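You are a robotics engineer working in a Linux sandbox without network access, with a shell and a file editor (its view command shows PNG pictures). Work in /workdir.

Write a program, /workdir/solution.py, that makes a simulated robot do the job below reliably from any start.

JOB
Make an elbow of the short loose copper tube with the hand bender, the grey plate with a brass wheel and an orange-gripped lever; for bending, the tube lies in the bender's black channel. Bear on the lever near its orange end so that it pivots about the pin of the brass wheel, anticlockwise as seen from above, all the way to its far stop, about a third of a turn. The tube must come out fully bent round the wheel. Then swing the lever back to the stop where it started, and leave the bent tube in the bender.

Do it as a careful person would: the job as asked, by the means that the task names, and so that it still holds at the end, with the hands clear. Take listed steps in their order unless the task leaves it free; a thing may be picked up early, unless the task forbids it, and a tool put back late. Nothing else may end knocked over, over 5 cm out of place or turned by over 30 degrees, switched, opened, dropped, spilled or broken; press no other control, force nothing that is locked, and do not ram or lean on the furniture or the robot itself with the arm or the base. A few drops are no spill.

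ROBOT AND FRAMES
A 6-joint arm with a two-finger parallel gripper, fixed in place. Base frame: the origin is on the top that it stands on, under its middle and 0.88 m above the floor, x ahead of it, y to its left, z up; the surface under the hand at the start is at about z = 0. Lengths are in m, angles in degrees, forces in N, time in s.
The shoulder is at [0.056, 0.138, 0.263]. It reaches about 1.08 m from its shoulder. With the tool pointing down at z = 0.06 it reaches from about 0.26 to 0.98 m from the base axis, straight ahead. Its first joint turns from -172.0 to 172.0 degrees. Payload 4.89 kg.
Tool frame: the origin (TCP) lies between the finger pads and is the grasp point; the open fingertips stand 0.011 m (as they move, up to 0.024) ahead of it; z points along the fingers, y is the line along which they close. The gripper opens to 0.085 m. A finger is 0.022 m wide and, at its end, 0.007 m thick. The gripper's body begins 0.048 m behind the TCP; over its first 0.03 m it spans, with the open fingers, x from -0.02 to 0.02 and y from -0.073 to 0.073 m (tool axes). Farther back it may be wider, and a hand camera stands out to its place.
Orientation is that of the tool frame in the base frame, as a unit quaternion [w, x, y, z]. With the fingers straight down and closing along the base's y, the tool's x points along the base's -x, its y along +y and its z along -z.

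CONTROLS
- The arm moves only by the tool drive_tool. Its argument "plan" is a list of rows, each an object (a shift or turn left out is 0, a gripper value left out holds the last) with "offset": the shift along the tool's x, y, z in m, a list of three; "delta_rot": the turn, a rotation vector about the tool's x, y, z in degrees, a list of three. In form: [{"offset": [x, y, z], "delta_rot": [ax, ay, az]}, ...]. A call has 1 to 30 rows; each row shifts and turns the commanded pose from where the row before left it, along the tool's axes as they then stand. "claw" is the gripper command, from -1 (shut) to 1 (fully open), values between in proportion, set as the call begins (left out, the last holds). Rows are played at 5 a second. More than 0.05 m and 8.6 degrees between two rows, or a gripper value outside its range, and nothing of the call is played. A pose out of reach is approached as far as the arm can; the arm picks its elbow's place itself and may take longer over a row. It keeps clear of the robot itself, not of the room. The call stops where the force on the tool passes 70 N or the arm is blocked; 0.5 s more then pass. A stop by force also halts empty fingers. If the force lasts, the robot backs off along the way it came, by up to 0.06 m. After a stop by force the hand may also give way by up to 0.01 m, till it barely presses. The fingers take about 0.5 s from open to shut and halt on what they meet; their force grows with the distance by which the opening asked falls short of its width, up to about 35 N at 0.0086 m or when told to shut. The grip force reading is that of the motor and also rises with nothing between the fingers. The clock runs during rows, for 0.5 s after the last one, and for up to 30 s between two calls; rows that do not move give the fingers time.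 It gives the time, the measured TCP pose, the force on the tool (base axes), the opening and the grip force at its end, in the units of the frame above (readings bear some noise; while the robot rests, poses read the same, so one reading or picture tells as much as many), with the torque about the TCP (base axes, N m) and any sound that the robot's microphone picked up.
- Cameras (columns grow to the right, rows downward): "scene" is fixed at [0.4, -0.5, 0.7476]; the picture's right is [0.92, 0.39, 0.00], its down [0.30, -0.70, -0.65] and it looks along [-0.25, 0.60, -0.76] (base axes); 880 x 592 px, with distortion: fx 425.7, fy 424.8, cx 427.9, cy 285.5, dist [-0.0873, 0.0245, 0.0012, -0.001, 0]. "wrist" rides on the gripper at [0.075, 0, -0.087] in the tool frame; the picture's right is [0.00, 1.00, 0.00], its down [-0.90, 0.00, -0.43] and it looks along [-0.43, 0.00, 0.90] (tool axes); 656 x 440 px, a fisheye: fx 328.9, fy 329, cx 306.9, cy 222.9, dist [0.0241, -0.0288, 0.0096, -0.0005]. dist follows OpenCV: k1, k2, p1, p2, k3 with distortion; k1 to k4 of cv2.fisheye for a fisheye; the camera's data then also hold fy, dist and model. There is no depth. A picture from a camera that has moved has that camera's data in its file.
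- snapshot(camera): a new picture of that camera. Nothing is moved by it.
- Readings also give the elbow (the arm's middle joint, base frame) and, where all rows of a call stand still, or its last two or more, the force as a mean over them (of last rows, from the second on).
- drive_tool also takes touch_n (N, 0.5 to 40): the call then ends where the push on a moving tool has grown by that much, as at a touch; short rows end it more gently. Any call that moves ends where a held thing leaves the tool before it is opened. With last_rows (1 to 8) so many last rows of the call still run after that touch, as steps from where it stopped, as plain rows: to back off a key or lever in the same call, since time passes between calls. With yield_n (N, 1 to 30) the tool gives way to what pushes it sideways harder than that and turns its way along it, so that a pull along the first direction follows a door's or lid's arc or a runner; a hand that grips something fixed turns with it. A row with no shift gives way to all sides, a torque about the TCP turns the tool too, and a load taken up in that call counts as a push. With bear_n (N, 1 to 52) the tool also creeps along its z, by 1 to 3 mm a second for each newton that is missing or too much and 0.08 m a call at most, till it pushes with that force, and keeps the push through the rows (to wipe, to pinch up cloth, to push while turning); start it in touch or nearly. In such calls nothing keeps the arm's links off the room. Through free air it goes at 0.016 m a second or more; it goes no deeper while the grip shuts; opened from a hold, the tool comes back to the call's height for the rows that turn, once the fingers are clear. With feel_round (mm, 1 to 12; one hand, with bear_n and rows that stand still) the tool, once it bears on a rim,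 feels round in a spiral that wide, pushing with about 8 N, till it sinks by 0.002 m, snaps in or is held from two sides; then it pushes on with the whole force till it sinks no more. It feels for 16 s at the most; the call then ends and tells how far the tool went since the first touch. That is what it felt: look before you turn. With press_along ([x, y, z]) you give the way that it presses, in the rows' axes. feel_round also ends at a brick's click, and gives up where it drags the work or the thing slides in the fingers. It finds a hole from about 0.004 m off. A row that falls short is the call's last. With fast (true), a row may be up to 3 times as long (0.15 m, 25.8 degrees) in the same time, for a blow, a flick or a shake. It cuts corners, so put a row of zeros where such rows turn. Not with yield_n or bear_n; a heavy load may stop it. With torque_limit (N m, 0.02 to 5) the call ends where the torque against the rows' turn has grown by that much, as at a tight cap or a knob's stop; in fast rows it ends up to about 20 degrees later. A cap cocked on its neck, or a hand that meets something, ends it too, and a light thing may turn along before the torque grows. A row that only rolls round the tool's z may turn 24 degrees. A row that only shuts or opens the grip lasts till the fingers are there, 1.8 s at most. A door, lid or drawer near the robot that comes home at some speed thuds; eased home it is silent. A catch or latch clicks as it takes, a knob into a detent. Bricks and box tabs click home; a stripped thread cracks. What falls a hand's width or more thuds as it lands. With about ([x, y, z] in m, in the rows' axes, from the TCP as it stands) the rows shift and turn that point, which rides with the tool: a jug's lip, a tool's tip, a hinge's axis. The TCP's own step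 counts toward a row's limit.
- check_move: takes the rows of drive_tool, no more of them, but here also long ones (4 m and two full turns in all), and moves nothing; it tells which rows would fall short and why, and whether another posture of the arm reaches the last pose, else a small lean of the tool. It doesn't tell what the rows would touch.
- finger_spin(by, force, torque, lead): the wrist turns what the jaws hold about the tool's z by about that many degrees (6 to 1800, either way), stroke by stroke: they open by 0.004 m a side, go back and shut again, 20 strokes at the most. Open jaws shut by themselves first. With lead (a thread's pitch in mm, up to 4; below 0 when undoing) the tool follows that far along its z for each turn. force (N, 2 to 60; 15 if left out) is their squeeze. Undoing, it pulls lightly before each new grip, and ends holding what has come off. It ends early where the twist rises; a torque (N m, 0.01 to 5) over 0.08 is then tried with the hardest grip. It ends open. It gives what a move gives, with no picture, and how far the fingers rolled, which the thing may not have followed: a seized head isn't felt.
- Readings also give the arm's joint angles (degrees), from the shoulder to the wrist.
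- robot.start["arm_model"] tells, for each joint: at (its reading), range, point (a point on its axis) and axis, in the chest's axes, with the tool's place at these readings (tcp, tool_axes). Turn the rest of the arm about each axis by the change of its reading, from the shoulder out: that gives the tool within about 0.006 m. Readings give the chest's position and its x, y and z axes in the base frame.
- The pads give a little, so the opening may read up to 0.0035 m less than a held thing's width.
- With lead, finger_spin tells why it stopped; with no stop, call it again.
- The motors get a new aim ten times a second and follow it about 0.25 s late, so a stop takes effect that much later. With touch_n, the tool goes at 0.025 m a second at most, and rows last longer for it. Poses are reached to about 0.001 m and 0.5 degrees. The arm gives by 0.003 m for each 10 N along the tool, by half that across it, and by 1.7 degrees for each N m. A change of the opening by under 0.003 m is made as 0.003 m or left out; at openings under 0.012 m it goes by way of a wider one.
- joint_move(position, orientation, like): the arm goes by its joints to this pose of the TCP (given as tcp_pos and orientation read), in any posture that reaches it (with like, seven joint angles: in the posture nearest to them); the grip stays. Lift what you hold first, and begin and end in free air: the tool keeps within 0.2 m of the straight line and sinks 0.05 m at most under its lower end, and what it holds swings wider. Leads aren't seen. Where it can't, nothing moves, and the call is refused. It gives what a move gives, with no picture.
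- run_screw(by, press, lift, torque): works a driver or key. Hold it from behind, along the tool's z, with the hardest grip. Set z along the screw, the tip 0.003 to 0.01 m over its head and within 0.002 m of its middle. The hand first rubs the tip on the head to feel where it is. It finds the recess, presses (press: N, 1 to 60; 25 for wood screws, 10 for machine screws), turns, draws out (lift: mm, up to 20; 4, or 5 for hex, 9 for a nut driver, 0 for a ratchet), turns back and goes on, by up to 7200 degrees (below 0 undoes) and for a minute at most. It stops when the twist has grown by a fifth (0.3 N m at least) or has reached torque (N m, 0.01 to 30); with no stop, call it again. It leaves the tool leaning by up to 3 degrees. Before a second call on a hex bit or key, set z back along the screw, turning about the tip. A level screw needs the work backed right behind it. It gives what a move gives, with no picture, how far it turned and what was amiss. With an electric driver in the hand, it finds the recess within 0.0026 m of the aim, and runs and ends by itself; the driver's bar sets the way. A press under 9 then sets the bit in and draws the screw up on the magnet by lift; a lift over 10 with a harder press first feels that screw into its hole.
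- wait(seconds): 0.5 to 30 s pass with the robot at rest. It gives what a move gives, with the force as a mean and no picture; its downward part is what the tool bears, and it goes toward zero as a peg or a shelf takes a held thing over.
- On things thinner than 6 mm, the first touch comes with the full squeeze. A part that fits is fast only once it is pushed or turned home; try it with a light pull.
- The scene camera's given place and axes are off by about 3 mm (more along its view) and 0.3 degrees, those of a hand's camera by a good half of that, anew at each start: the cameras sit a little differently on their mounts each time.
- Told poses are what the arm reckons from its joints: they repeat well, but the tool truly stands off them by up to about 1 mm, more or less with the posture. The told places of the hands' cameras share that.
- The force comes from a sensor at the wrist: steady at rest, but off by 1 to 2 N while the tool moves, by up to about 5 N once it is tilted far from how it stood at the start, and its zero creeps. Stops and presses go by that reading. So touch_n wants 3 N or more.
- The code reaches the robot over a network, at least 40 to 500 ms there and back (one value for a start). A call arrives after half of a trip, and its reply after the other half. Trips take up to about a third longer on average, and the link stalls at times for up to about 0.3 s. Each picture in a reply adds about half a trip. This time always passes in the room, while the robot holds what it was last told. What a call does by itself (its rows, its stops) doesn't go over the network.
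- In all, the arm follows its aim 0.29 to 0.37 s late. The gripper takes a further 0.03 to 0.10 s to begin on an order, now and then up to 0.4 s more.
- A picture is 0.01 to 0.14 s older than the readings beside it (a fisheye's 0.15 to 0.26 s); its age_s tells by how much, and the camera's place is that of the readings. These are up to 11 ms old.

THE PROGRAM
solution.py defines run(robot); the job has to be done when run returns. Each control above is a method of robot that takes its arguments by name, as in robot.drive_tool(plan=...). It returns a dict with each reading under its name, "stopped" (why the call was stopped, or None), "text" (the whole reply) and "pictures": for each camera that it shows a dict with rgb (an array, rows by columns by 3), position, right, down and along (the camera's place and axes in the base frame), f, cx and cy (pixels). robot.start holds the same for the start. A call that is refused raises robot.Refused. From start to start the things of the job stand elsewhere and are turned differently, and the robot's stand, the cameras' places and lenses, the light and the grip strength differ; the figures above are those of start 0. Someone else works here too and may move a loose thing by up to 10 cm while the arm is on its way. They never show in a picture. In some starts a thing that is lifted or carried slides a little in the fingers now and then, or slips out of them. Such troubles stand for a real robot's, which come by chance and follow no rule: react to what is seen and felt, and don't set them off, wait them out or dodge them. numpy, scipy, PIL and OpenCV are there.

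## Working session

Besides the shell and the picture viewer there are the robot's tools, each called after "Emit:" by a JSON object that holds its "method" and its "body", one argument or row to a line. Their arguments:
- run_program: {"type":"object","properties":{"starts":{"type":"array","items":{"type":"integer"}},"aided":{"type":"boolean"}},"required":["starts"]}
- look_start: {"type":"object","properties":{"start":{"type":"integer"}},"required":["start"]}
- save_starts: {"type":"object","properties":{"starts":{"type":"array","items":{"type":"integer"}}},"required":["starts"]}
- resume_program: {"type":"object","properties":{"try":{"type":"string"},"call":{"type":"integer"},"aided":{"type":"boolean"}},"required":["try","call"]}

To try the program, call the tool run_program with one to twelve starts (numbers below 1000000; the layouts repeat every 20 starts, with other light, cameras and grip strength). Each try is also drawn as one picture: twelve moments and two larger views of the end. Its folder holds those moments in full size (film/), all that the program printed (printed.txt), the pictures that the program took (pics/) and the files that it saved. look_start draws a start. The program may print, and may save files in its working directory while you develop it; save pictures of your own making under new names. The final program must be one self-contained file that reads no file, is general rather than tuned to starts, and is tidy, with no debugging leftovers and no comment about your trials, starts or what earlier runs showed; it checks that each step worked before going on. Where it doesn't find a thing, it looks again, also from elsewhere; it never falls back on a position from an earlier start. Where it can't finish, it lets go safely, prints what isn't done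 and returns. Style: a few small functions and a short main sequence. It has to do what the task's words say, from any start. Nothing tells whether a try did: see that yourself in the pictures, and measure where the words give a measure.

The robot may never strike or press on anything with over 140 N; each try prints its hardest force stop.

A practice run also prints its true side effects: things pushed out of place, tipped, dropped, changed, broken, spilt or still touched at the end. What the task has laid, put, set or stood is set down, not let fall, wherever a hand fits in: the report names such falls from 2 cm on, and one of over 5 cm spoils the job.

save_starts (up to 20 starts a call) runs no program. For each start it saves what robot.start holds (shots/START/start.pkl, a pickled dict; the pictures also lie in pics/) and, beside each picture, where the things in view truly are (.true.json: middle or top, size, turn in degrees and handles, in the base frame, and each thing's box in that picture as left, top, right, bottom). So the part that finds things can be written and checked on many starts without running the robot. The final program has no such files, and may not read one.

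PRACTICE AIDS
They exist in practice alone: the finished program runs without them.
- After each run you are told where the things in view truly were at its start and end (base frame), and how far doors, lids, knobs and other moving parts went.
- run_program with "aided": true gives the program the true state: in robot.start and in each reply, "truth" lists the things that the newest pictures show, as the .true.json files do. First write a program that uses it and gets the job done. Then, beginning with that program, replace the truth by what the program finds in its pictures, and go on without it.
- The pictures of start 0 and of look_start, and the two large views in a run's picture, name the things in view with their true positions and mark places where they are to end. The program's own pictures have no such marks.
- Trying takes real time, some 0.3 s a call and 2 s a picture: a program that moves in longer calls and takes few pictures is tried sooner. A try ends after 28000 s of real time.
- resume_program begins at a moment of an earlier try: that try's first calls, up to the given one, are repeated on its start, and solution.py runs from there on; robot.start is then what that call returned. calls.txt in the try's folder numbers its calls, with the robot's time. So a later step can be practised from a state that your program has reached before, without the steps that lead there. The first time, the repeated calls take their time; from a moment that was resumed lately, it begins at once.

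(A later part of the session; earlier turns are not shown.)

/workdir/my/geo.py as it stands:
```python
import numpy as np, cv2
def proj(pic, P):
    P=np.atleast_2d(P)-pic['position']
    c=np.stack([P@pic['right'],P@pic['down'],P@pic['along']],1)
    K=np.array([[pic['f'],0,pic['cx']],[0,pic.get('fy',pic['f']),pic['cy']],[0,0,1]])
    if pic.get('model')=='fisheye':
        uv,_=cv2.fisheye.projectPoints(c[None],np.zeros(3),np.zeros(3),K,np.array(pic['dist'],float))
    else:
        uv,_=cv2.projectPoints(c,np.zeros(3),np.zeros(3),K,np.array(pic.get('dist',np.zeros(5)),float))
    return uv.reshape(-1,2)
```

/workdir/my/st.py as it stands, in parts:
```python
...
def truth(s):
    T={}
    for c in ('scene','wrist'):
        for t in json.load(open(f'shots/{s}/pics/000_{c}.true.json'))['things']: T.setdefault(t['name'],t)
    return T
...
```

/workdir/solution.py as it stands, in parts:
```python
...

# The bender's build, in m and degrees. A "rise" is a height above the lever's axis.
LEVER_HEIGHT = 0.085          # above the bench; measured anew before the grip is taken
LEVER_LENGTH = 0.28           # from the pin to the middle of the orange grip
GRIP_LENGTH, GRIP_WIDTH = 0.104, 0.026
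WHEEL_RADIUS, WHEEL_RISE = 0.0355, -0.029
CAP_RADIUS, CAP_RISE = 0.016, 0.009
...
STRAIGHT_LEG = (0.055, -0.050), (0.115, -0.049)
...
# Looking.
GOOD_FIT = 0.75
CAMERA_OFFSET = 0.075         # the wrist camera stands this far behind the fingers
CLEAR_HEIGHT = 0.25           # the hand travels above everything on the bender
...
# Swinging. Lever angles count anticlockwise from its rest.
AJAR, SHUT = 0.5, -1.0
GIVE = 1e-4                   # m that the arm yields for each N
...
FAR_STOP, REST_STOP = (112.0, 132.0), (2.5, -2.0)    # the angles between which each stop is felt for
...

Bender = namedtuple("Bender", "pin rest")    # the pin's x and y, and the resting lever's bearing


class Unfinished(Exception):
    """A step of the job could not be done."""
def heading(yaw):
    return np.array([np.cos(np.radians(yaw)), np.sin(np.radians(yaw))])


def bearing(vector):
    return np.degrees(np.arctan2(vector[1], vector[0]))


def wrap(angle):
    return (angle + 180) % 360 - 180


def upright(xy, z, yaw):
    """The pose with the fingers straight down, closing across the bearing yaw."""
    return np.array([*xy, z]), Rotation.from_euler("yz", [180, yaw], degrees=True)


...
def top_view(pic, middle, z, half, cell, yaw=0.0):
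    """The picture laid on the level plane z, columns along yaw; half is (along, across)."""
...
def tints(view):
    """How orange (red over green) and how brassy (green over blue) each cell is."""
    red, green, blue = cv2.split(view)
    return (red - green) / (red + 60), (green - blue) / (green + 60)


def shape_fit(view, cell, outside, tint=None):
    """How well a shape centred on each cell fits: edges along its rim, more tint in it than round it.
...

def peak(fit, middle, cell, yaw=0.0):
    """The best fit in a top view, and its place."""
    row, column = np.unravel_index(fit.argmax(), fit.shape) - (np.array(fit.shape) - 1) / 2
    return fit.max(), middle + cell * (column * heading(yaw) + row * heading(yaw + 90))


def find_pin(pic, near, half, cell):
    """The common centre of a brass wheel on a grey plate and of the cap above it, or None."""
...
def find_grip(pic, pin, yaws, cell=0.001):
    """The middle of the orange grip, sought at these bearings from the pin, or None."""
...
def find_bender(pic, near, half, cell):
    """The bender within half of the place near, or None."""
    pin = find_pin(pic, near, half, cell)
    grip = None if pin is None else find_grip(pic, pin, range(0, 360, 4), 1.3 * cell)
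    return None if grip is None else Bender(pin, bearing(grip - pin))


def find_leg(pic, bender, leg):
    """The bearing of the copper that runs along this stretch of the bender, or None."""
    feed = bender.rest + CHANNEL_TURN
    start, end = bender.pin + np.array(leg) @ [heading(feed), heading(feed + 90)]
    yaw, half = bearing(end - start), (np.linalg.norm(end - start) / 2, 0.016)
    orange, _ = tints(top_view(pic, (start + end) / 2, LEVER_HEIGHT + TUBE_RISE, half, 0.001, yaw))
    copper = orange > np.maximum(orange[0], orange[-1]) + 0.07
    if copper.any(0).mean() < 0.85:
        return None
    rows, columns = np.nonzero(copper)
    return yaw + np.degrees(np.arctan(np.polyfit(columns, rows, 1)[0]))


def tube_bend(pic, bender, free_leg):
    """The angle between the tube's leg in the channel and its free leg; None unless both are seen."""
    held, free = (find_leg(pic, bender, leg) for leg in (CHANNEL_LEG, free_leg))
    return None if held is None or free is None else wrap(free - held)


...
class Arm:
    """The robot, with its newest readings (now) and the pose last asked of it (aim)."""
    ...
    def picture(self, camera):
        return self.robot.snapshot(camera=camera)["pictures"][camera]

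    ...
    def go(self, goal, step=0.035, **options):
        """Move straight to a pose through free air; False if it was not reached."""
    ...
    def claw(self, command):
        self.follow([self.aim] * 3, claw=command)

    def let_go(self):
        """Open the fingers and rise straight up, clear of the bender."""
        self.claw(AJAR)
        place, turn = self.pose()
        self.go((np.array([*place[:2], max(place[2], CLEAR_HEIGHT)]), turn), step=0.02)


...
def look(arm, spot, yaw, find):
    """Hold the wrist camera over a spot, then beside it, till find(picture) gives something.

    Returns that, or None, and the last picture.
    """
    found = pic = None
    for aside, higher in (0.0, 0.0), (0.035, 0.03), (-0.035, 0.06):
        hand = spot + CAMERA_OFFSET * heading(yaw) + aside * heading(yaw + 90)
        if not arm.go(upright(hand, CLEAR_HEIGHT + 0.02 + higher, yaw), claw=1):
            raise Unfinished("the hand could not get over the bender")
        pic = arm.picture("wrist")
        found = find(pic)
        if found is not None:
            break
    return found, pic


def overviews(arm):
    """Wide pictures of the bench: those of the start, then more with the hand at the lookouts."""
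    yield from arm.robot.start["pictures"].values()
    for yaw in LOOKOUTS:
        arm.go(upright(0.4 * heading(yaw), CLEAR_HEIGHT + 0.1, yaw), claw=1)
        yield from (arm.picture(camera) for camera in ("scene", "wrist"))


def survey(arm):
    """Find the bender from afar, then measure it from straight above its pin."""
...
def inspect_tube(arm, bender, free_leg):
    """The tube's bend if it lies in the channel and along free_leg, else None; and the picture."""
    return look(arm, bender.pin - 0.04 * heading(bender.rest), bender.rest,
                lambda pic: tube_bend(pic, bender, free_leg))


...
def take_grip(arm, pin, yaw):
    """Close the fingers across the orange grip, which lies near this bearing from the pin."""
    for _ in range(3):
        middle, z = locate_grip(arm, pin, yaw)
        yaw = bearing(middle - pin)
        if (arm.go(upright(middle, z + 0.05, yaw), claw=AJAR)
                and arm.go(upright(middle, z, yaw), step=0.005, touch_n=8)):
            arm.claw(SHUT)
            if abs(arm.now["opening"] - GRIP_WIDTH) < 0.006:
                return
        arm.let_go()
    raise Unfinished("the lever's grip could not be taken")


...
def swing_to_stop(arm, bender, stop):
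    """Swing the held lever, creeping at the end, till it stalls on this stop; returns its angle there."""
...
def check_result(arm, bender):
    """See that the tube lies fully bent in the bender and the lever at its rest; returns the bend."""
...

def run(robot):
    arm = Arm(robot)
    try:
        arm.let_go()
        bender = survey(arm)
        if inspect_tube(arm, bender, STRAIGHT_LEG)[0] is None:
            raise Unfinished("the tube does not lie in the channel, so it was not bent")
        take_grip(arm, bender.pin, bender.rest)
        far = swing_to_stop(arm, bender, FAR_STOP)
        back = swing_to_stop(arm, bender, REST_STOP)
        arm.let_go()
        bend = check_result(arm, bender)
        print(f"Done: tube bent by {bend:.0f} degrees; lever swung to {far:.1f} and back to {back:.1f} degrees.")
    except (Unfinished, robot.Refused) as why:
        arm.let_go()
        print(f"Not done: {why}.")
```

Emit:
{"method": "run_program", "body": {
  "starts": [13,24,40,46]
}}

```text
start 13: the program ran to its end; ended at 107 s after 50 calls; force stops 0; side effects: none; picture: runs/006_start13/film.png
truly, at the start (base frame, m): bender lever middle [0.406, 0.001, 0.083], turned to 0.0 degrees (shut 0.0, open 118.0); second tube wall middle [0.394, 0.092, 0.047], turned to 0.0 degrees (shut 0.0, open 31.0); third tube wall middle [0.458, 0.093, 0.047], turned to 0.0 degrees (shut 0.0, open 31.0); first tube wall middle [0.368, 0.091, 0.047], turned to 0.0 degrees (shut 0.0, open 31.0); soft copper tube middle [0.277, 0.09, 0.047], turned 1.0 degrees
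truly, at the end (base frame, m): bender lever middle [0.406, 0.001, 0.083], turned to 0.0 degrees (shut 0.0, open 118.0); second tube wall middle [0.397, 0.122, 0.047], turned to 31.0 degrees (shut 0.0, open 31.0); first tube wall middle [0.381, 0.103, 0.047], turned to 30.4 degrees (shut 0.0, open 31.0); soft copper tube middle [0.292, 0.092, 0.047], turned 3.0 degrees; third tube wall middle [0.398, 0.184, 0.047], turned to 31.0 degrees (shut 0.0, open 31.0); stubs drawer middle [0.267, 0.041, -0.14], slid to 0.0 (shut 0.0, open 0.368)
truly, parts that move: bender lever turns from 0 (shut) to 118 (open) degrees: 0 at the start, 0 to 118 on the way, 0 at the end; second tube wall turns from 0 (shut) to 31 (open) degrees: 0 at the start, 0 to 31 on the way, 31 at the end; third tube wall turns from 0 (shut) to 31 (open) degrees: 0 at the start, 0 to 31 on the way, 31 at the end; first tube wall turns from 0 (shut) to 31 (open) degrees: 0 at the start, 0 to 30.4 on the way, 30.4 at the end; stubs drawer slides from 0 (shut) to 368 (open) mm: 0 at the start, 0 to 0 on the way, 0 at the end; caps drawer slides from 0 (shut) to 368 (open) mm: 0 at the start, 0 to 0 on the way, 0 at the end; crimp lever turns from 0 (shut) to 90 (open) degrees: -0 at the start, -0 to -0 on the way, -0 at the end
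Done: tube bent by 93 degrees; lever swung to 118.7 and back to 0.0 degrees.

start 24: the program ran to its end; ended at 119 s after 51 calls; force stops 0; side effects: none; picture: runs/006_start24/film.png
truly, at the start (base frame, m): bender lever middle [0.406, 0.001, 0.083], turned to 0.0 degrees (shut 0.0, open 118.0); second tube wall middle [0.394, 0.092, 0.047], turned to 0.0 degrees (shut 0.0, open 31.0); third tube wall middle [0.458, 0.093, 0.047], turned to 0.0 degrees (shut 0.0, open 31.0); first tube wall middle [0.368, 0.091, 0.047], turned to 0.0 degrees (shut 0.0, open 31.0); soft copper tube middle [0.277, 0.09, 0.047], turned 1.0 degrees; ringed tube joint middle [0.763, 0.0, 0.011], turned 0.0 degrees; ringed tube joint middle [0.763, -0.055, 0.011], turned 0.0 degrees; ringed tube joint middle [0.763, -0.11, 0.011], turned 0.0 degrees; crimp lever middle [0.92, 0.258, 0.215], turned to -0.0 degrees (shut 0.0, open 90.0)
truly, at the end (base frame, m): bender lever middle [0.406, 0.001, 0.083], turned to 0.0 degrees (shut 0.0, open 118.0); second tube wall middle [0.397, 0.122, 0.047], turned to 31.0 degrees (shut 0.0, open 31.0); first tube wall middle [0.381, 0.103, 0.047], turned to 30.4 degrees (shut 0.0, open 31.0); third tube wall middle [0.398, 0.184, 0.047], turned to 31.0 degrees (shut 0.0, open 31.0); soft copper tube middle [0.292, 0.092, 0.047], turned 3.0 degrees; stubs drawer middle [0.267, 0.041, -0.14], slid to 0.0 (shut 0.0, open 0.368)
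truly, parts that move: bender lever turns from 0 (shut) to 118 (open) degrees: 0 at the start, 0 to 118 on the way, 0 at the end; second tube wall turns from 0 (shut) to 31 (open) degrees: 0 at the start, 0 to 31 on the way, 31 at the end; third tube wall turns from 0 (shut) to 31 (open) degrees: 0 at the start, 0 to 31 on the way, 31 at the end; first tube wall turns from 0 (shut) to 31 (open) degrees: 0 at the start, 0 to 30.4 on the way, 30.4 at the end; crimp lever turns from 0 (shut) to 90 (open) degrees: -0 at the start, -0 to -0 on the way, -0 at the end; stubs drawer slides from 0 (shut) to 368 (open) mm: 0 at the start, 0 to 0 on the way, 0 at the end; caps drawer slides from 0 (shut) to 368 (open) mm: 0 at the start, 0 to 0 on the way, 0 at the end
Done: tube bent by 93 degrees; lever swung to 118.1 and back to 0.3 degrees.

start 40: the program ran to its end; ended at 101 s after 50 calls; force stops 0; side effects: none; picture: runs/006_start40/film.png
truly, at the start (base frame, m): bender lever middle [0.406, 0.051, 0.083], turned to 0.0 degrees (shut 0.0, open 118.0); second tube wall middle [0.394, 0.142, 0.047], turned to 0.0 degrees (shut 0.0, open 31.0); first tube wall middle [0.368, 0.141, 0.047], turned to 0.0 degrees (shut 0.0, open 31.0); soft copper tube middle [0.277, 0.14, 0.047], turned 1.0 degrees; third tube wall middle [0.458, 0.143, 0.047], turned to 0.0 degrees (shut 0.0, open 31.0)
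truly, at the end (base frame, m): bender lever middle [0.406, 0.051, 0.083], turned to -0.0 degrees (shut 0.0, open 118.0); second tube wall middle [0.397, 0.172, 0.047], turned to 31.0 degrees (shut 0.0, open 31.0); first tube wall middle [0.381, 0.153, 0.047], turned to 30.3 degrees (shut 0.0, open 31.0); soft copper tube middle [0.292, 0.142, 0.047], turned 3.0 degrees; third tube wall middle [0.398, 0.234, 0.047], turned to 31.0 degrees (shut 0.0, open 31.0); stubs drawer middle [0.267, 0.091, -0.14], slid to 0.0 (shut 0.0, open 0.368)
truly, parts that move: bender lever turns from 0 (shut) to 118 (open) degrees: 0 at the start, 0 to 118 on the way, -0 at the end; second tube wall turns from 0 (shut) to 31 (open) degrees: 0 at the start, 0 to 31 on the way, 31 at the end; first tube wall turns from 0 (shut) to 31 (open) degrees: 0 at the start, 0 to 30.3 on the way, 30.3 at the end; third tube wall turns from 0 (shut) to 31 (open) degrees: 0 at the start, 0 to 31 on the way, 31 at the end; stubs drawer slides from 0 (shut) to 368 (open) mm: 0 at the start, 0 to 0 on the way, 0 at the end; caps drawer slides from 0 (shut) to 368 (open) mm: 0 at the start, 0 to 0 on the way, 0 at the end; crimp lever turns from 0 (shut) to 90 (open) degrees: -0 at the start, -0 to -0 on the way, -0 at the end
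Done: tube bent by 93 degrees; lever swung to 118.3 and back to 0.1 degrees.

start 46: the program ran to its end; ended at 17 s after 7 calls; force stops 0; side effects: none; picture: runs/006_start46/film.png
truly, at the start (base frame, m): bender lever middle [0.406, 0.001, 0.083], turned to 0.0 degrees (shut 0.0, open 118.0); second tube wall middle [0.394, 0.092, 0.047], turned to 0.0 degrees (shut 0.0, open 31.0); third tube wall middle [0.458, 0.093, 0.047], turned to 0.0 degrees (shut 0.0, open 31.0); first tube wall middle [0.368, 0.091, 0.047], turned to 0.0 degrees (shut 0.0, open 31.0); soft copper tube middle [0.277, 0.09, 0.047], turned 1.0 degrees
truly, at the end (base frame, m): bender lever middle [0.406, 0.001, 0.083], turned to 0.0 degrees (shut 0.0, open 118.0); second tube wall middle [0.394, 0.092, 0.047], turned to 0.0 degrees (shut 0.0, open 31.0); first tube wall middle [0.368, 0.091, 0.047], turned to 0.0 degrees (shut 0.0, open 31.0); soft copper tube middle [0.277, 0.09, 0.047], turned 1.0 degrees; third tube wall middle [0.458, 0.093, 0.047], turned to 0.0 degrees (shut 0.0, open 31.0); stubs drawer middle [0.268, 0.041, -0.14], slid to 0.0 (shut 0.0, open 0.368)
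truly, parts that move: bender lever turns from 0 (shut) to 118 (open) degrees: 0 at the start, 0 to 0 on the way, 0 at the end; second tube wall turns from 0 (shut) to 31 (open) degrees: 0 at the start, 0 to 0 on the way, 0 at the end; third tube wall turns from 0 (shut) to 31 (open) degrees: 0 at the start, 0 to 0 on the way, 0 at the end; first tube wall turns from 0 (shut) to 31 (open) degrees: 0 at the start, 0 to 0 on the way, 0 at the end; stubs drawer slides from 0 (shut) to 368 (open) mm: 0 at the start, 0 to 0 on the way, 0 at the end
Not done: the hand could not get over the bender.
```

```bash
cd /workdir; cat runs/006_start46/calls.txt; ls runs/006_start46/pics; cat runs/006_start46/pics/*wrist.json; echo; python3 -c "
import solution as S,pickle,numpy as np
d=pickle.load(open(f'shots/46/start.pkl','rb'))
print([S.find_bender(p,np.array([0.4,0]),0.8,0.0015) for p in d['pictures'].values()])
"
```

```text
1 2.1 s drive_tool
2 3.6 s drive_tool
3 7.8 s drive_tool
4 8.1 s snapshot
5 12.8 s drive_tool
6 15.0 s drive_tool
7 16.5 s drive_tool
000_scene.json
000_scene.png
000_wrist.json
000_wrist.png
005_wrist.json
005_wrist.png
{"position": [0.3795, 0.2822, 0.378], "right": [-0.0003, 1.0, 0.0004], "down": [0.9031, 0.0001, 0.4295], "along": [0.4295, 0.0006, -0.9031], "f": 328.9, "cx": 306.9, "cy": 222.9, "fy": 329.0, "dist": [0.0241, -0.0288, 0.0096, -0.0005], "model": "fisheye", "age_s": 0.212}{"position": [0.3575, 0.1419, 0.3575], "right": [0.9595, 0.2816, -0.0025], "down": [0.2559, -0.8681, 0.4255], "along": [0.1176, -0.4088, -0.905], "f": 328.9, "cx": 306.9, "cy": 222.9, "fy": 329.0, "dist": [0.0241, -0.0288, 0.0096, -0.0005], "model": "fisheye", "age_s": 0.213}
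[Bender(pin=array([0.358 , 0.1425]), rest=np.float64(-73.57377485880025)), None]
```

View /workdir/runs/006_start46/film.png

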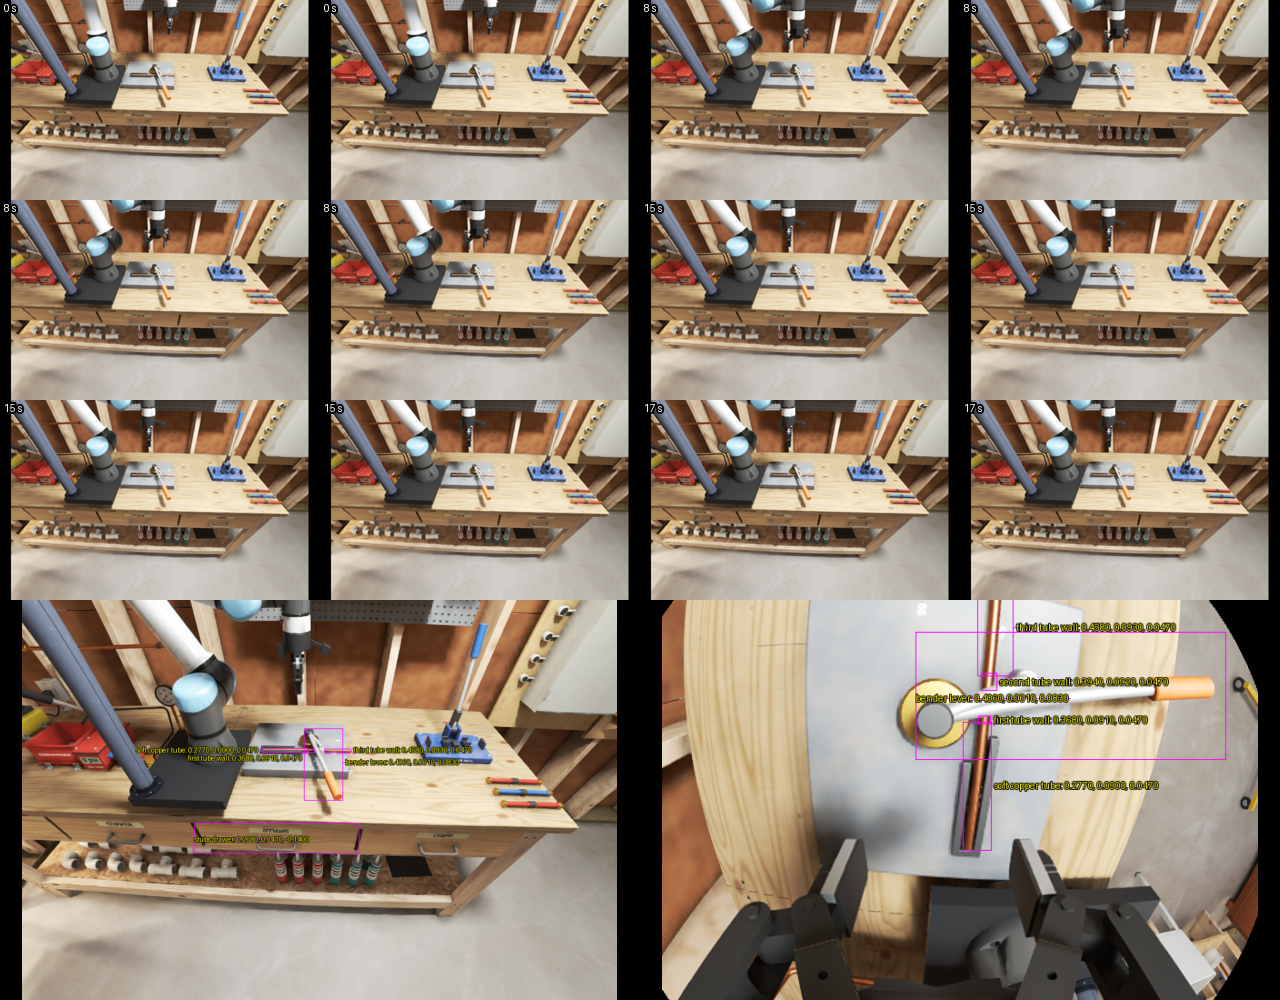

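```bash
cd /workdir; cat > my/ld.py <<'E'
import json,cv2,numpy as np
def load(path):
    p={k:(np.array(v) if isinstance(v,list) else v) for k,v in json.load(open(path[:-4]+'.json')).items()}
    p['rgb']=cv2.imread(path)[:,:,::-1].copy(); return p
E
python3 -c "
import sys;sys.path[:0]=['my']
import solution as S,numpy as np,cv2,pickle
from ld import *
p=load('runs/006_start46/pics/005_wrist.png')
print(S.find_bender(p,np.array([0.358,0.1425]),0.1,0.001))
o=S.peak;log=[]
S.peak=lambda *a:(log.append(o(*a)) or log[-1])
S.find_grip(p,np.array([.36,.142]),range(0,360,4),0.0013)
print(sorted([(round(float(f),2),y,m.round(3).tolist()) for (f,m),y in zip(log,range(0,360,4))])[::-1][:12]); print(log[72])
q=pickle.load(open('shots/40/start.pkl','rb'))['pictures']['wrist']
cv2.imwrite('my/o.png',np.hstack([p['rgb'],q['rgb']])[:,:,::-1])
"
```

```text
Bender(pin=array([0.358 , 0.1405]), rest=np.float64(174.11669433675792))
[(0.96, 180, [0.119, 0.165]), (0.9, 288, [0.441, -0.138]), (0.88, 284, [0.441, -0.139]), (0.88, 176, [0.119, 0.165]), (0.74, 184, [0.118, 0.141]), (0.72, 292, [0.442, -0.138]), (0.72, 172, [0.12, 0.163]), (0.69, 248, [0.247, -0.151]), (0.68, 280, [0.44, -0.14]), (0.67, 320, [0.596, -0.043]), (0.67, 252, [0.246, -0.15]), (0.63, 324, [0.596, -0.044])]
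(np.float64(0.8957504333852515), array([ 0.44148564, -0.13823524]))
```

View /workdir/my/o.png

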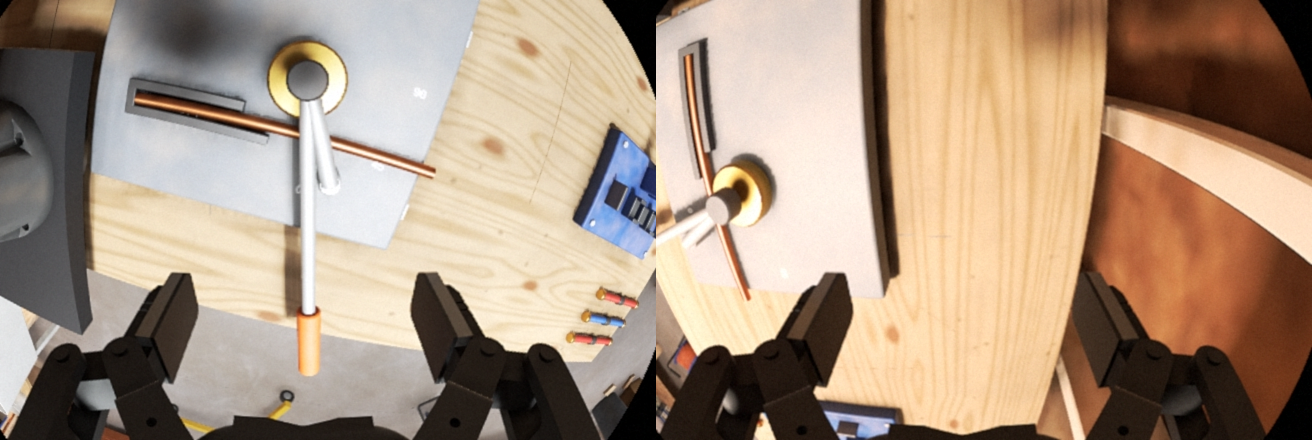

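```bash
cd /workdir; cat > my/ev2.py <<'E'
import pickle,numpy as np,cv2,sys,time,glob
sys.path[:0]=['my','.']
from st import truth
from ld import load
import solution as S
from geo import proj
np.set_printoptions(suppress=True,linewidth=170,precision=2)
def bar(pic,near,yaw,L,W,cell,tint,win):
    view=S.top_view(pic,near,0.085,(L/2+0.045,0.05),cell,yaw)
    fit=S.shape_fit(view,cell,lambda x,y:np.maximum(abs(x)-L/2,abs(y)-W/2),tint(view) if tint else None)
    r,c=(np.array(fit.shape)-1)//2; a,b=(round(w/cell) for w in win)
    return fit[r-b:r+b+1,c-a:c+a+1].max()
def scan(pic,pin,cell):
    out=[]
    for yaw in range(0,360,3):
        u=S.heading(yaw)
        out.append([bar(pic,pin+0.28*u,yaw,0.104,0.026,cell,lambda v:S.tints(v)[0],(0.025,0.012)),
                    bar(pic,pin+0.28*u,yaw,0.104,0.026,cell,lambda v:(v[...,0]-v[...,1])/250,(0.025,0.012)),
                    bar(pic,pin+0.16*u,yaw,0.13,0.015,cell,None,(0.002,0.008))])
    o=np.array(out); return np.c_[o,o[:,1]+o[:,2]]
sets={'scene':[],'wrist0':[],'A':[]}
for s in range(60):
    d=pickle.load(open(f'shots/{s}/start.pkl','rb'))['pictures']; pv=np.array(truth(s)['bender lever']['pivot'][:2])
    sets['scene'].append((s,d['scene'],pv)); sets['wrist0'].append((s,d['wrist'],pv))
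for s in range(1,13):
    d=pickle.load(open(f'runs/003_start{s}/shots.pkl','rb')); sets['A']+=[(s,d['shots'][1],d['pv']),(s,d['shots'][3],d['pv'])]
sets['A'].append((46,load('runs/006_start46/pics/005_wrist.png'),np.array([.36,.142])))
yaws=np.arange(0,360,3); near=abs(S.wrap(yaws+73.4))<12
for k,items in sets.items():
    R=[]
    for s,p,pv in items:
        pin=S.find_pin(p,pv,0.1,0.001) if k=='A' else S.find_pin(p,np.array([0.4,0]),0.8,0.0015)
        if pin is None: continue
        if np.linalg.norm(pin-pv)>0.025: print('false pin',k,s,pin); continue
        o=scan(p,pin,0.0013 if k=='A' else 0.002)
        R.append([*o[near].max(0),*o[~near].max(0)])
    print(k,len(R),'true(old,abs,shaft,sum) false(old,abs,shaft,sum)');print(np.percentile(R,[0,10,50,90,100],axis=0))
E
time python3 my/ev2.py
```

```text
scene 57 true(old,abs,shaft,sum) false(old,abs,shaft,sum)
[[0.79 0.83 0.43 1.36 0.31 0.29 0.17 0.39]
 [0.96 1.02 0.53 1.53 0.38 0.35 0.2  0.43]
 [1.08 1.09 0.57 1.66 0.54 0.5  0.26 0.53]
 [1.12 1.16 0.63 1.73 0.66 0.62 0.34 0.71]
 [1.33 1.27 0.69 1.8  0.72 0.69 0.48 0.79]]
wrist0 35 true(old,abs,shaft,sum) false(old,abs,shaft,sum)
[[0.   0.   0.02 0.02 0.3  0.32 0.2  0.42]
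 [0.11 0.11 0.41 0.42 0.36 0.36 0.26 0.53]
 [0.88 0.92 0.55 1.44 0.52 0.49 0.33 0.7 ]
 [1.15 1.21 0.67 1.81 0.6  0.57 0.38 0.88]
 [1.32 1.3  0.69 1.96 1.06 1.1  0.59 1.29]]
A 25 true(old,abs,shaft,sum) false(old,abs,shaft,sum)
[[0.88 0.94 0.6  1.51 0.62 0.54 0.24 0.66]
 [0.92 0.99 0.62 1.58 0.63 0.58 0.28 0.78]
 [1.1  1.19 0.67 1.8  0.69 0.64 0.32 0.89]
 [1.16 1.29 0.72 1.96 0.74 0.68 0.34 0.95]
 [1.25 1.32 0.74 1.98 0.77 0.71 0.35 0.97]]
real	2m27.368s
user	2m24.259s
sys	0m8.919s
```

```bash
cd /workdir; python3 - <<'E'
s=open('solution.py').read()
s=s.replace('''    return (red - green) / (red + 60), (green - blue) / (green + 60)''','''    return (red - green) / 250, (green - blue) / (green + 60)''')
a=s.index('def peak('); b=s.index('def find_leg(')
s=s[:a]+'''def peak(fit, middle, cell, yaw=0.0, slack=(np.inf, np.inf)):
    """The best fit in a top view, within slack (along, across) of its middle, and its place."""
    across, along = (np.indices(fit.shape) - (np.array(fit.shape)[:, None, None] - 1) / 2) * cell
    best = np.where((abs(along) <= slack[0]) & (abs(across) <= slack[1]), fit, -np.inf).argmax()
    return fit.flat[best], middle + along.flat[best] * heading(yaw) + across.flat[best] * heading(yaw + 90)


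def find_pin(pic, near, half, cell):
    """The common centre of a brass wheel on a grey plate and of the cap above it, or None."""
    wheel, cap = (top_view(pic, near, LEVER_HEIGHT + rise, (half, half), cell) for rise in (WHEEL_RISE, CAP_RISE))
    orange, brass = tints(wheel)
    not_grey = cv2.blur(abs(orange) + abs(brass), (round(0.15 / cell),) * 2)
    fit, pin = peak(shape_fit(wheel, cell, lambda x, y: np.hypot(x, y) - WHEEL_RADIUS, brass)
                    + shape_fit(cap, cell, lambda x, y: np.hypot(x, y) - CAP_RADIUS) - 2 * not_grey, near, cell)
    return pin if fit > PIN_FIT else None


def bar_fit(pic, pin, yaw, bar, cell):
    """How well this part of the lever is seen at this bearing from the pin, and its middle."""
    near = pin + bar.reach * heading(yaw)
    view = top_view(pic, near, LEVER_HEIGHT, (bar.length / 2 + 0.045, 0.05), cell, yaw)
    fit = shape_fit(view, cell, lambda x, y: np.maximum(abs(x) - bar.length / 2, abs(y) - bar.width / 2),
                    tints(view)[0] if bar.orange else None)
    return peak(fit, near, cell, yaw, slack=(0.025, 0.012))


def find_grip(pic, pin, yaws, cell=0.001):
    """The middle of the orange grip, sought at these bearings from the pin, or None."""
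    fits = (bar_fit(pic, pin, yaw, GRIP, cell) for yaw in yaws)
    fit, middle = max(fits, key=lambda found: found[0], default=(0, None))
    return middle if fit > GRIP_FIT else None


def find_bender(pic, near, half, cell):
    """A wheel within half of the place near, joined by a shaft to an orange grip; or None."""
    pin = find_pin(pic, near, half, cell)
    if pin is None:
        return None
    yaws = [yaw for yaw in range(0, 360, 3) if bar_fit(pic, pin, yaw, SHAFT, 1.3 * cell)[0] > SHAFT_FIT]
    grip = find_grip(pic, pin, yaws, 1.3 * cell)
    return None if grip is None else Bender(pin, bearing(grip - pin))


'''+s[b:]
s=s.replace('''# The bender's build''','''Bar = namedtuple("Bar", "reach length width orange")    # reach: from the pin to the bar's middle
Bender = namedtuple("Bender", "pin rest")               # the pin's x and y, the resting lever's bearing

# The bender's build''')
s=s.replace('''
Bender = namedtuple("Bender", "pin rest")    # the pin's x and y, and the resting lever's bearing
''','')
s=s.replace('''LEVER_LENGTH = 0.28           # from the pin to the middle of the orange grip
GRIP_LENGTH, GRIP_WIDTH = 0.104, 0.026
''','''GRIP = Bar(0.28, 0.104, 0.026, orange=True)
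SHAFT = Bar(0.16, 0.13, 0.015, orange=False)
''')
s=s.replace('LEVER_LENGTH','GRIP.reach').replace('GRIP_WIDTH','GRIP.width')
s=s.replace('GOOD_FIT = 0.75\n','PIN_FIT, GRIP_FIT, SHAFT_FIT = 0.75, 0.75, 0.4\n')
open('solution.py','w').write(s)
E
cat > my/ev3.py <<'E'
import pickle,numpy as np,cv2,sys,time,glob
sys.path[:0]=['my','.']
from st import truth
from ld import load
import solution as S
np.set_printoptions(suppress=True,linewidth=170,precision=1)
for cam in ('scene','wrist'):
    R=[];miss=[];bad=[]
    for s in range(60):
        p=pickle.load(open(f'shots/{s}/start.pkl','rb'))['pictures'][cam]; pv=np.array(truth(s)['bender lever']['pivot'][:2])
        b=S.find_bender(p,np.array([0.4,0]),0.8,0.0015)
        if b is None: miss.append(s)
        elif np.linalg.norm(b.pin-pv)>0.025 or abs(b.rest+73.4)>6: bad.append((s,b))
        else: R.append([*(b.pin-pv)*1e3,b.rest])
    print(cam,'miss',miss,'bad',bad,np.percentile(R,[0,50,100],axis=0).tolist())
for s in range(1,13):
    d=pickle.load(open(f'runs/003_start{s}/shots.pkl','rb')); A,B,C=d['shots'][1:]
    b=S.find_bender(A,d['pv']+0.005,0.1,0.001)
    print(s,(b.pin-d['pv'])*1e3,round(b.rest,1),np.array([S.tube_bend(P,b,l) for P in (A,C) for l in (S.STRAIGHT_LEG,S.BENT_LEG)],float))
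A=load('runs/006_start46/pics/005_wrist.png');b=S.find_bender(A,np.array([.358,.1425]),0.1,0.001);print(b,S.tube_bend(A,b,S.STRAIGHT_LEG))
E
time python3 my/ev3.py
```

```text
scene miss [24, 33] bad [] [[-9.499999999999954, -9.000000000000007, -75.39625816174294], [1.0000000000000564, 5.000000000000004, -73.23562604952821], [10.000000000000009, 15.500000000000014, -72.39625816174292]]
wrist miss [0, 3, 4, 5, 6, 7, 8, 10, 12, 14, 15, 17, 20, 21, 23, 24, 25, 26, 29, 30, 31, 32, 34, 35, 37, 38, 40, 42, 46, 47, 48, 49, 50, 51, 52, 54, 55, 57] bad [(59, Bender(pin=array([0.4, 0.2]), rest=np.float64(-50.35992071943153)))] [[-3.4999999999999476, -5.499999999999977, -73.85872303983747], [-0.49999999999994493, 0.5000000000000282, -73.4153462562871], [2.5000000000000577, 6.500000000000005, -73.14890430173375]]
1 [1. 2.] -73.7 [ 0.6  nan  nan 92.6]
2 [ 1. -1.] -73.3 [ 0.2  nan  nan 92.2]
3 [-1.  3.] -73.5 [ 0.1  nan  nan 93. ]
4 [0. 0.] -73.6 [-0.3  nan  nan 92.4]
5 [-2.  0.] -73.0 [ 0.2  nan  nan 92.2]
6 [-1. -1.] -73.7 [-0.   nan  nan 92.8]
7 [-2.  1.] -73.5 [ 0.   nan  nan 92.3]
8 [ 0. -1.] -73.5 [ 0.1  nan  nan 92.6]
9 [-1. -1.] -73.3 [ 0.1  nan  nan 92.8]
10 [-2.  1.] -73.2 [ 0.   nan  nan 92.2]
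11 [1. 2.] -73.0 [ 0.1  nan  nan 92.6]
12 [-2.  1.] -73.0 [-0.2  nan  nan 92.6]
Bender(pin=array([0.4, 0.1]), rest=np.float64(-73.46828724548058)) 0.6039774651160883
real	1m8.652s
user	1m6.726s
sys	0m5.161s
```

```bash
cd /workdir; python3 -c "
import sys;sys.path[:0]=['my']
import solution as S,numpy as np,cv2,pickle
from geo import proj
p=pickle.load(open('shots/59/start.pkl','rb'))['pictures']['wrist']
b=S.find_bender(p,np.array([0.4,0]),0.8,0.0015);print(b)
for y in (-75,-72,-54,-51,-48): print(y,[round(float(S.bar_fit(p,b.pin,y,k,0.002)[0]),2) for k in (S.SHAFT,S.GRIP)])
im=p['rgb'][:,:,::-1].copy()
for r in (0,0.16,0.28): cv2.circle(im,tuple(proj(p,[*(b.pin+r*S.heading(b.rest)),0.085])[0].astype(int).tolist()),5,(0,255,0),1)
cv2.imwrite('my/o.png',im)
"
```

```text
Bender(pin=array([0.361 , 0.1875]), rest=np.float64(-50.35992071943153))
-75 [0.5, 0.06]
-72 [0.53, 0.11]
-54 [0.27, 0.45]
-51 [0.32, 0.95]
-48 [0.42, 0.97]
```

View /workdir/my/o.png

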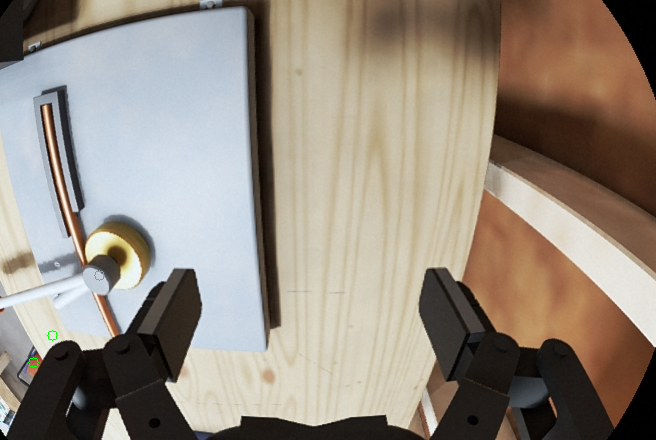

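```bash
cd /workdir; python3 - <<'E'
s=open('solution.py').read()
def rep(a,b):
    global s
    assert a in s,a
    s=s.replace(a,b)
rep('''    """Wide pictures of the bench: those of the start, then more with the hand at the lookouts."""
    yield from arm.robot.start["pictures"].values()
''','''    """Wide pictures of the bench: the scene as it is, then both cameras' with the hand at each lookout."""
    yield arm.picture("scene")
''')
rep('AJAR, SHUT = 0.5, -1.0','OPEN, SHUT = 1.0, -1.0')
rep('self.claw(AJAR)','self.claw(OPEN)')
rep(', claw=AJAR)',')')
rep(', claw=1)',')')
rep('''        if (arm.go(upright(middle, z + 0.05, yaw))
                and arm.go(upright(middle, z, yaw), step=0.005, touch_n=8)):
''','''        if arm.go(upright(middle, z + 0.05, yaw)) and arm.go(upright(middle, z, yaw), step=0.005, touch_n=8):
''')
a=s.index('def run(robot)')
s=s[:a]+'''def run(robot):
    arm = Arm(robot)
    to_do = ["bending the tube", "swinging the lever back", "confirming the result"]
    try:
        arm.let_go()
        bender = survey(arm)
        if inspect_tube(arm, bender, STRAIGHT_LEG)[0] is None:
            raise Unfinished("the straight tube is not seen in the channel")
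        take_grip(arm, bender.pin, bender.rest)
        far = swing_to_stop(arm, bender, FAR_STOP)
        to_do.pop(0)
        back = swing_to_stop(arm, bender, REST_STOP)
        to_do.pop(0)
        arm.let_go()
        bend = check_result(arm, bender)
        print(f"Done: tube bent by {bend:.0f} degrees; lever swung to {far:.1f} and back to {back:.1f} degrees.")
    except (Unfinished, robot.Refused) as why:
        arm.let_go()
        print(f"Stopped: {why}. Not done: {', '.join(to_do)}.")
'''
open('solution.py','w').write(s)
E
```

```text
(no output)
```

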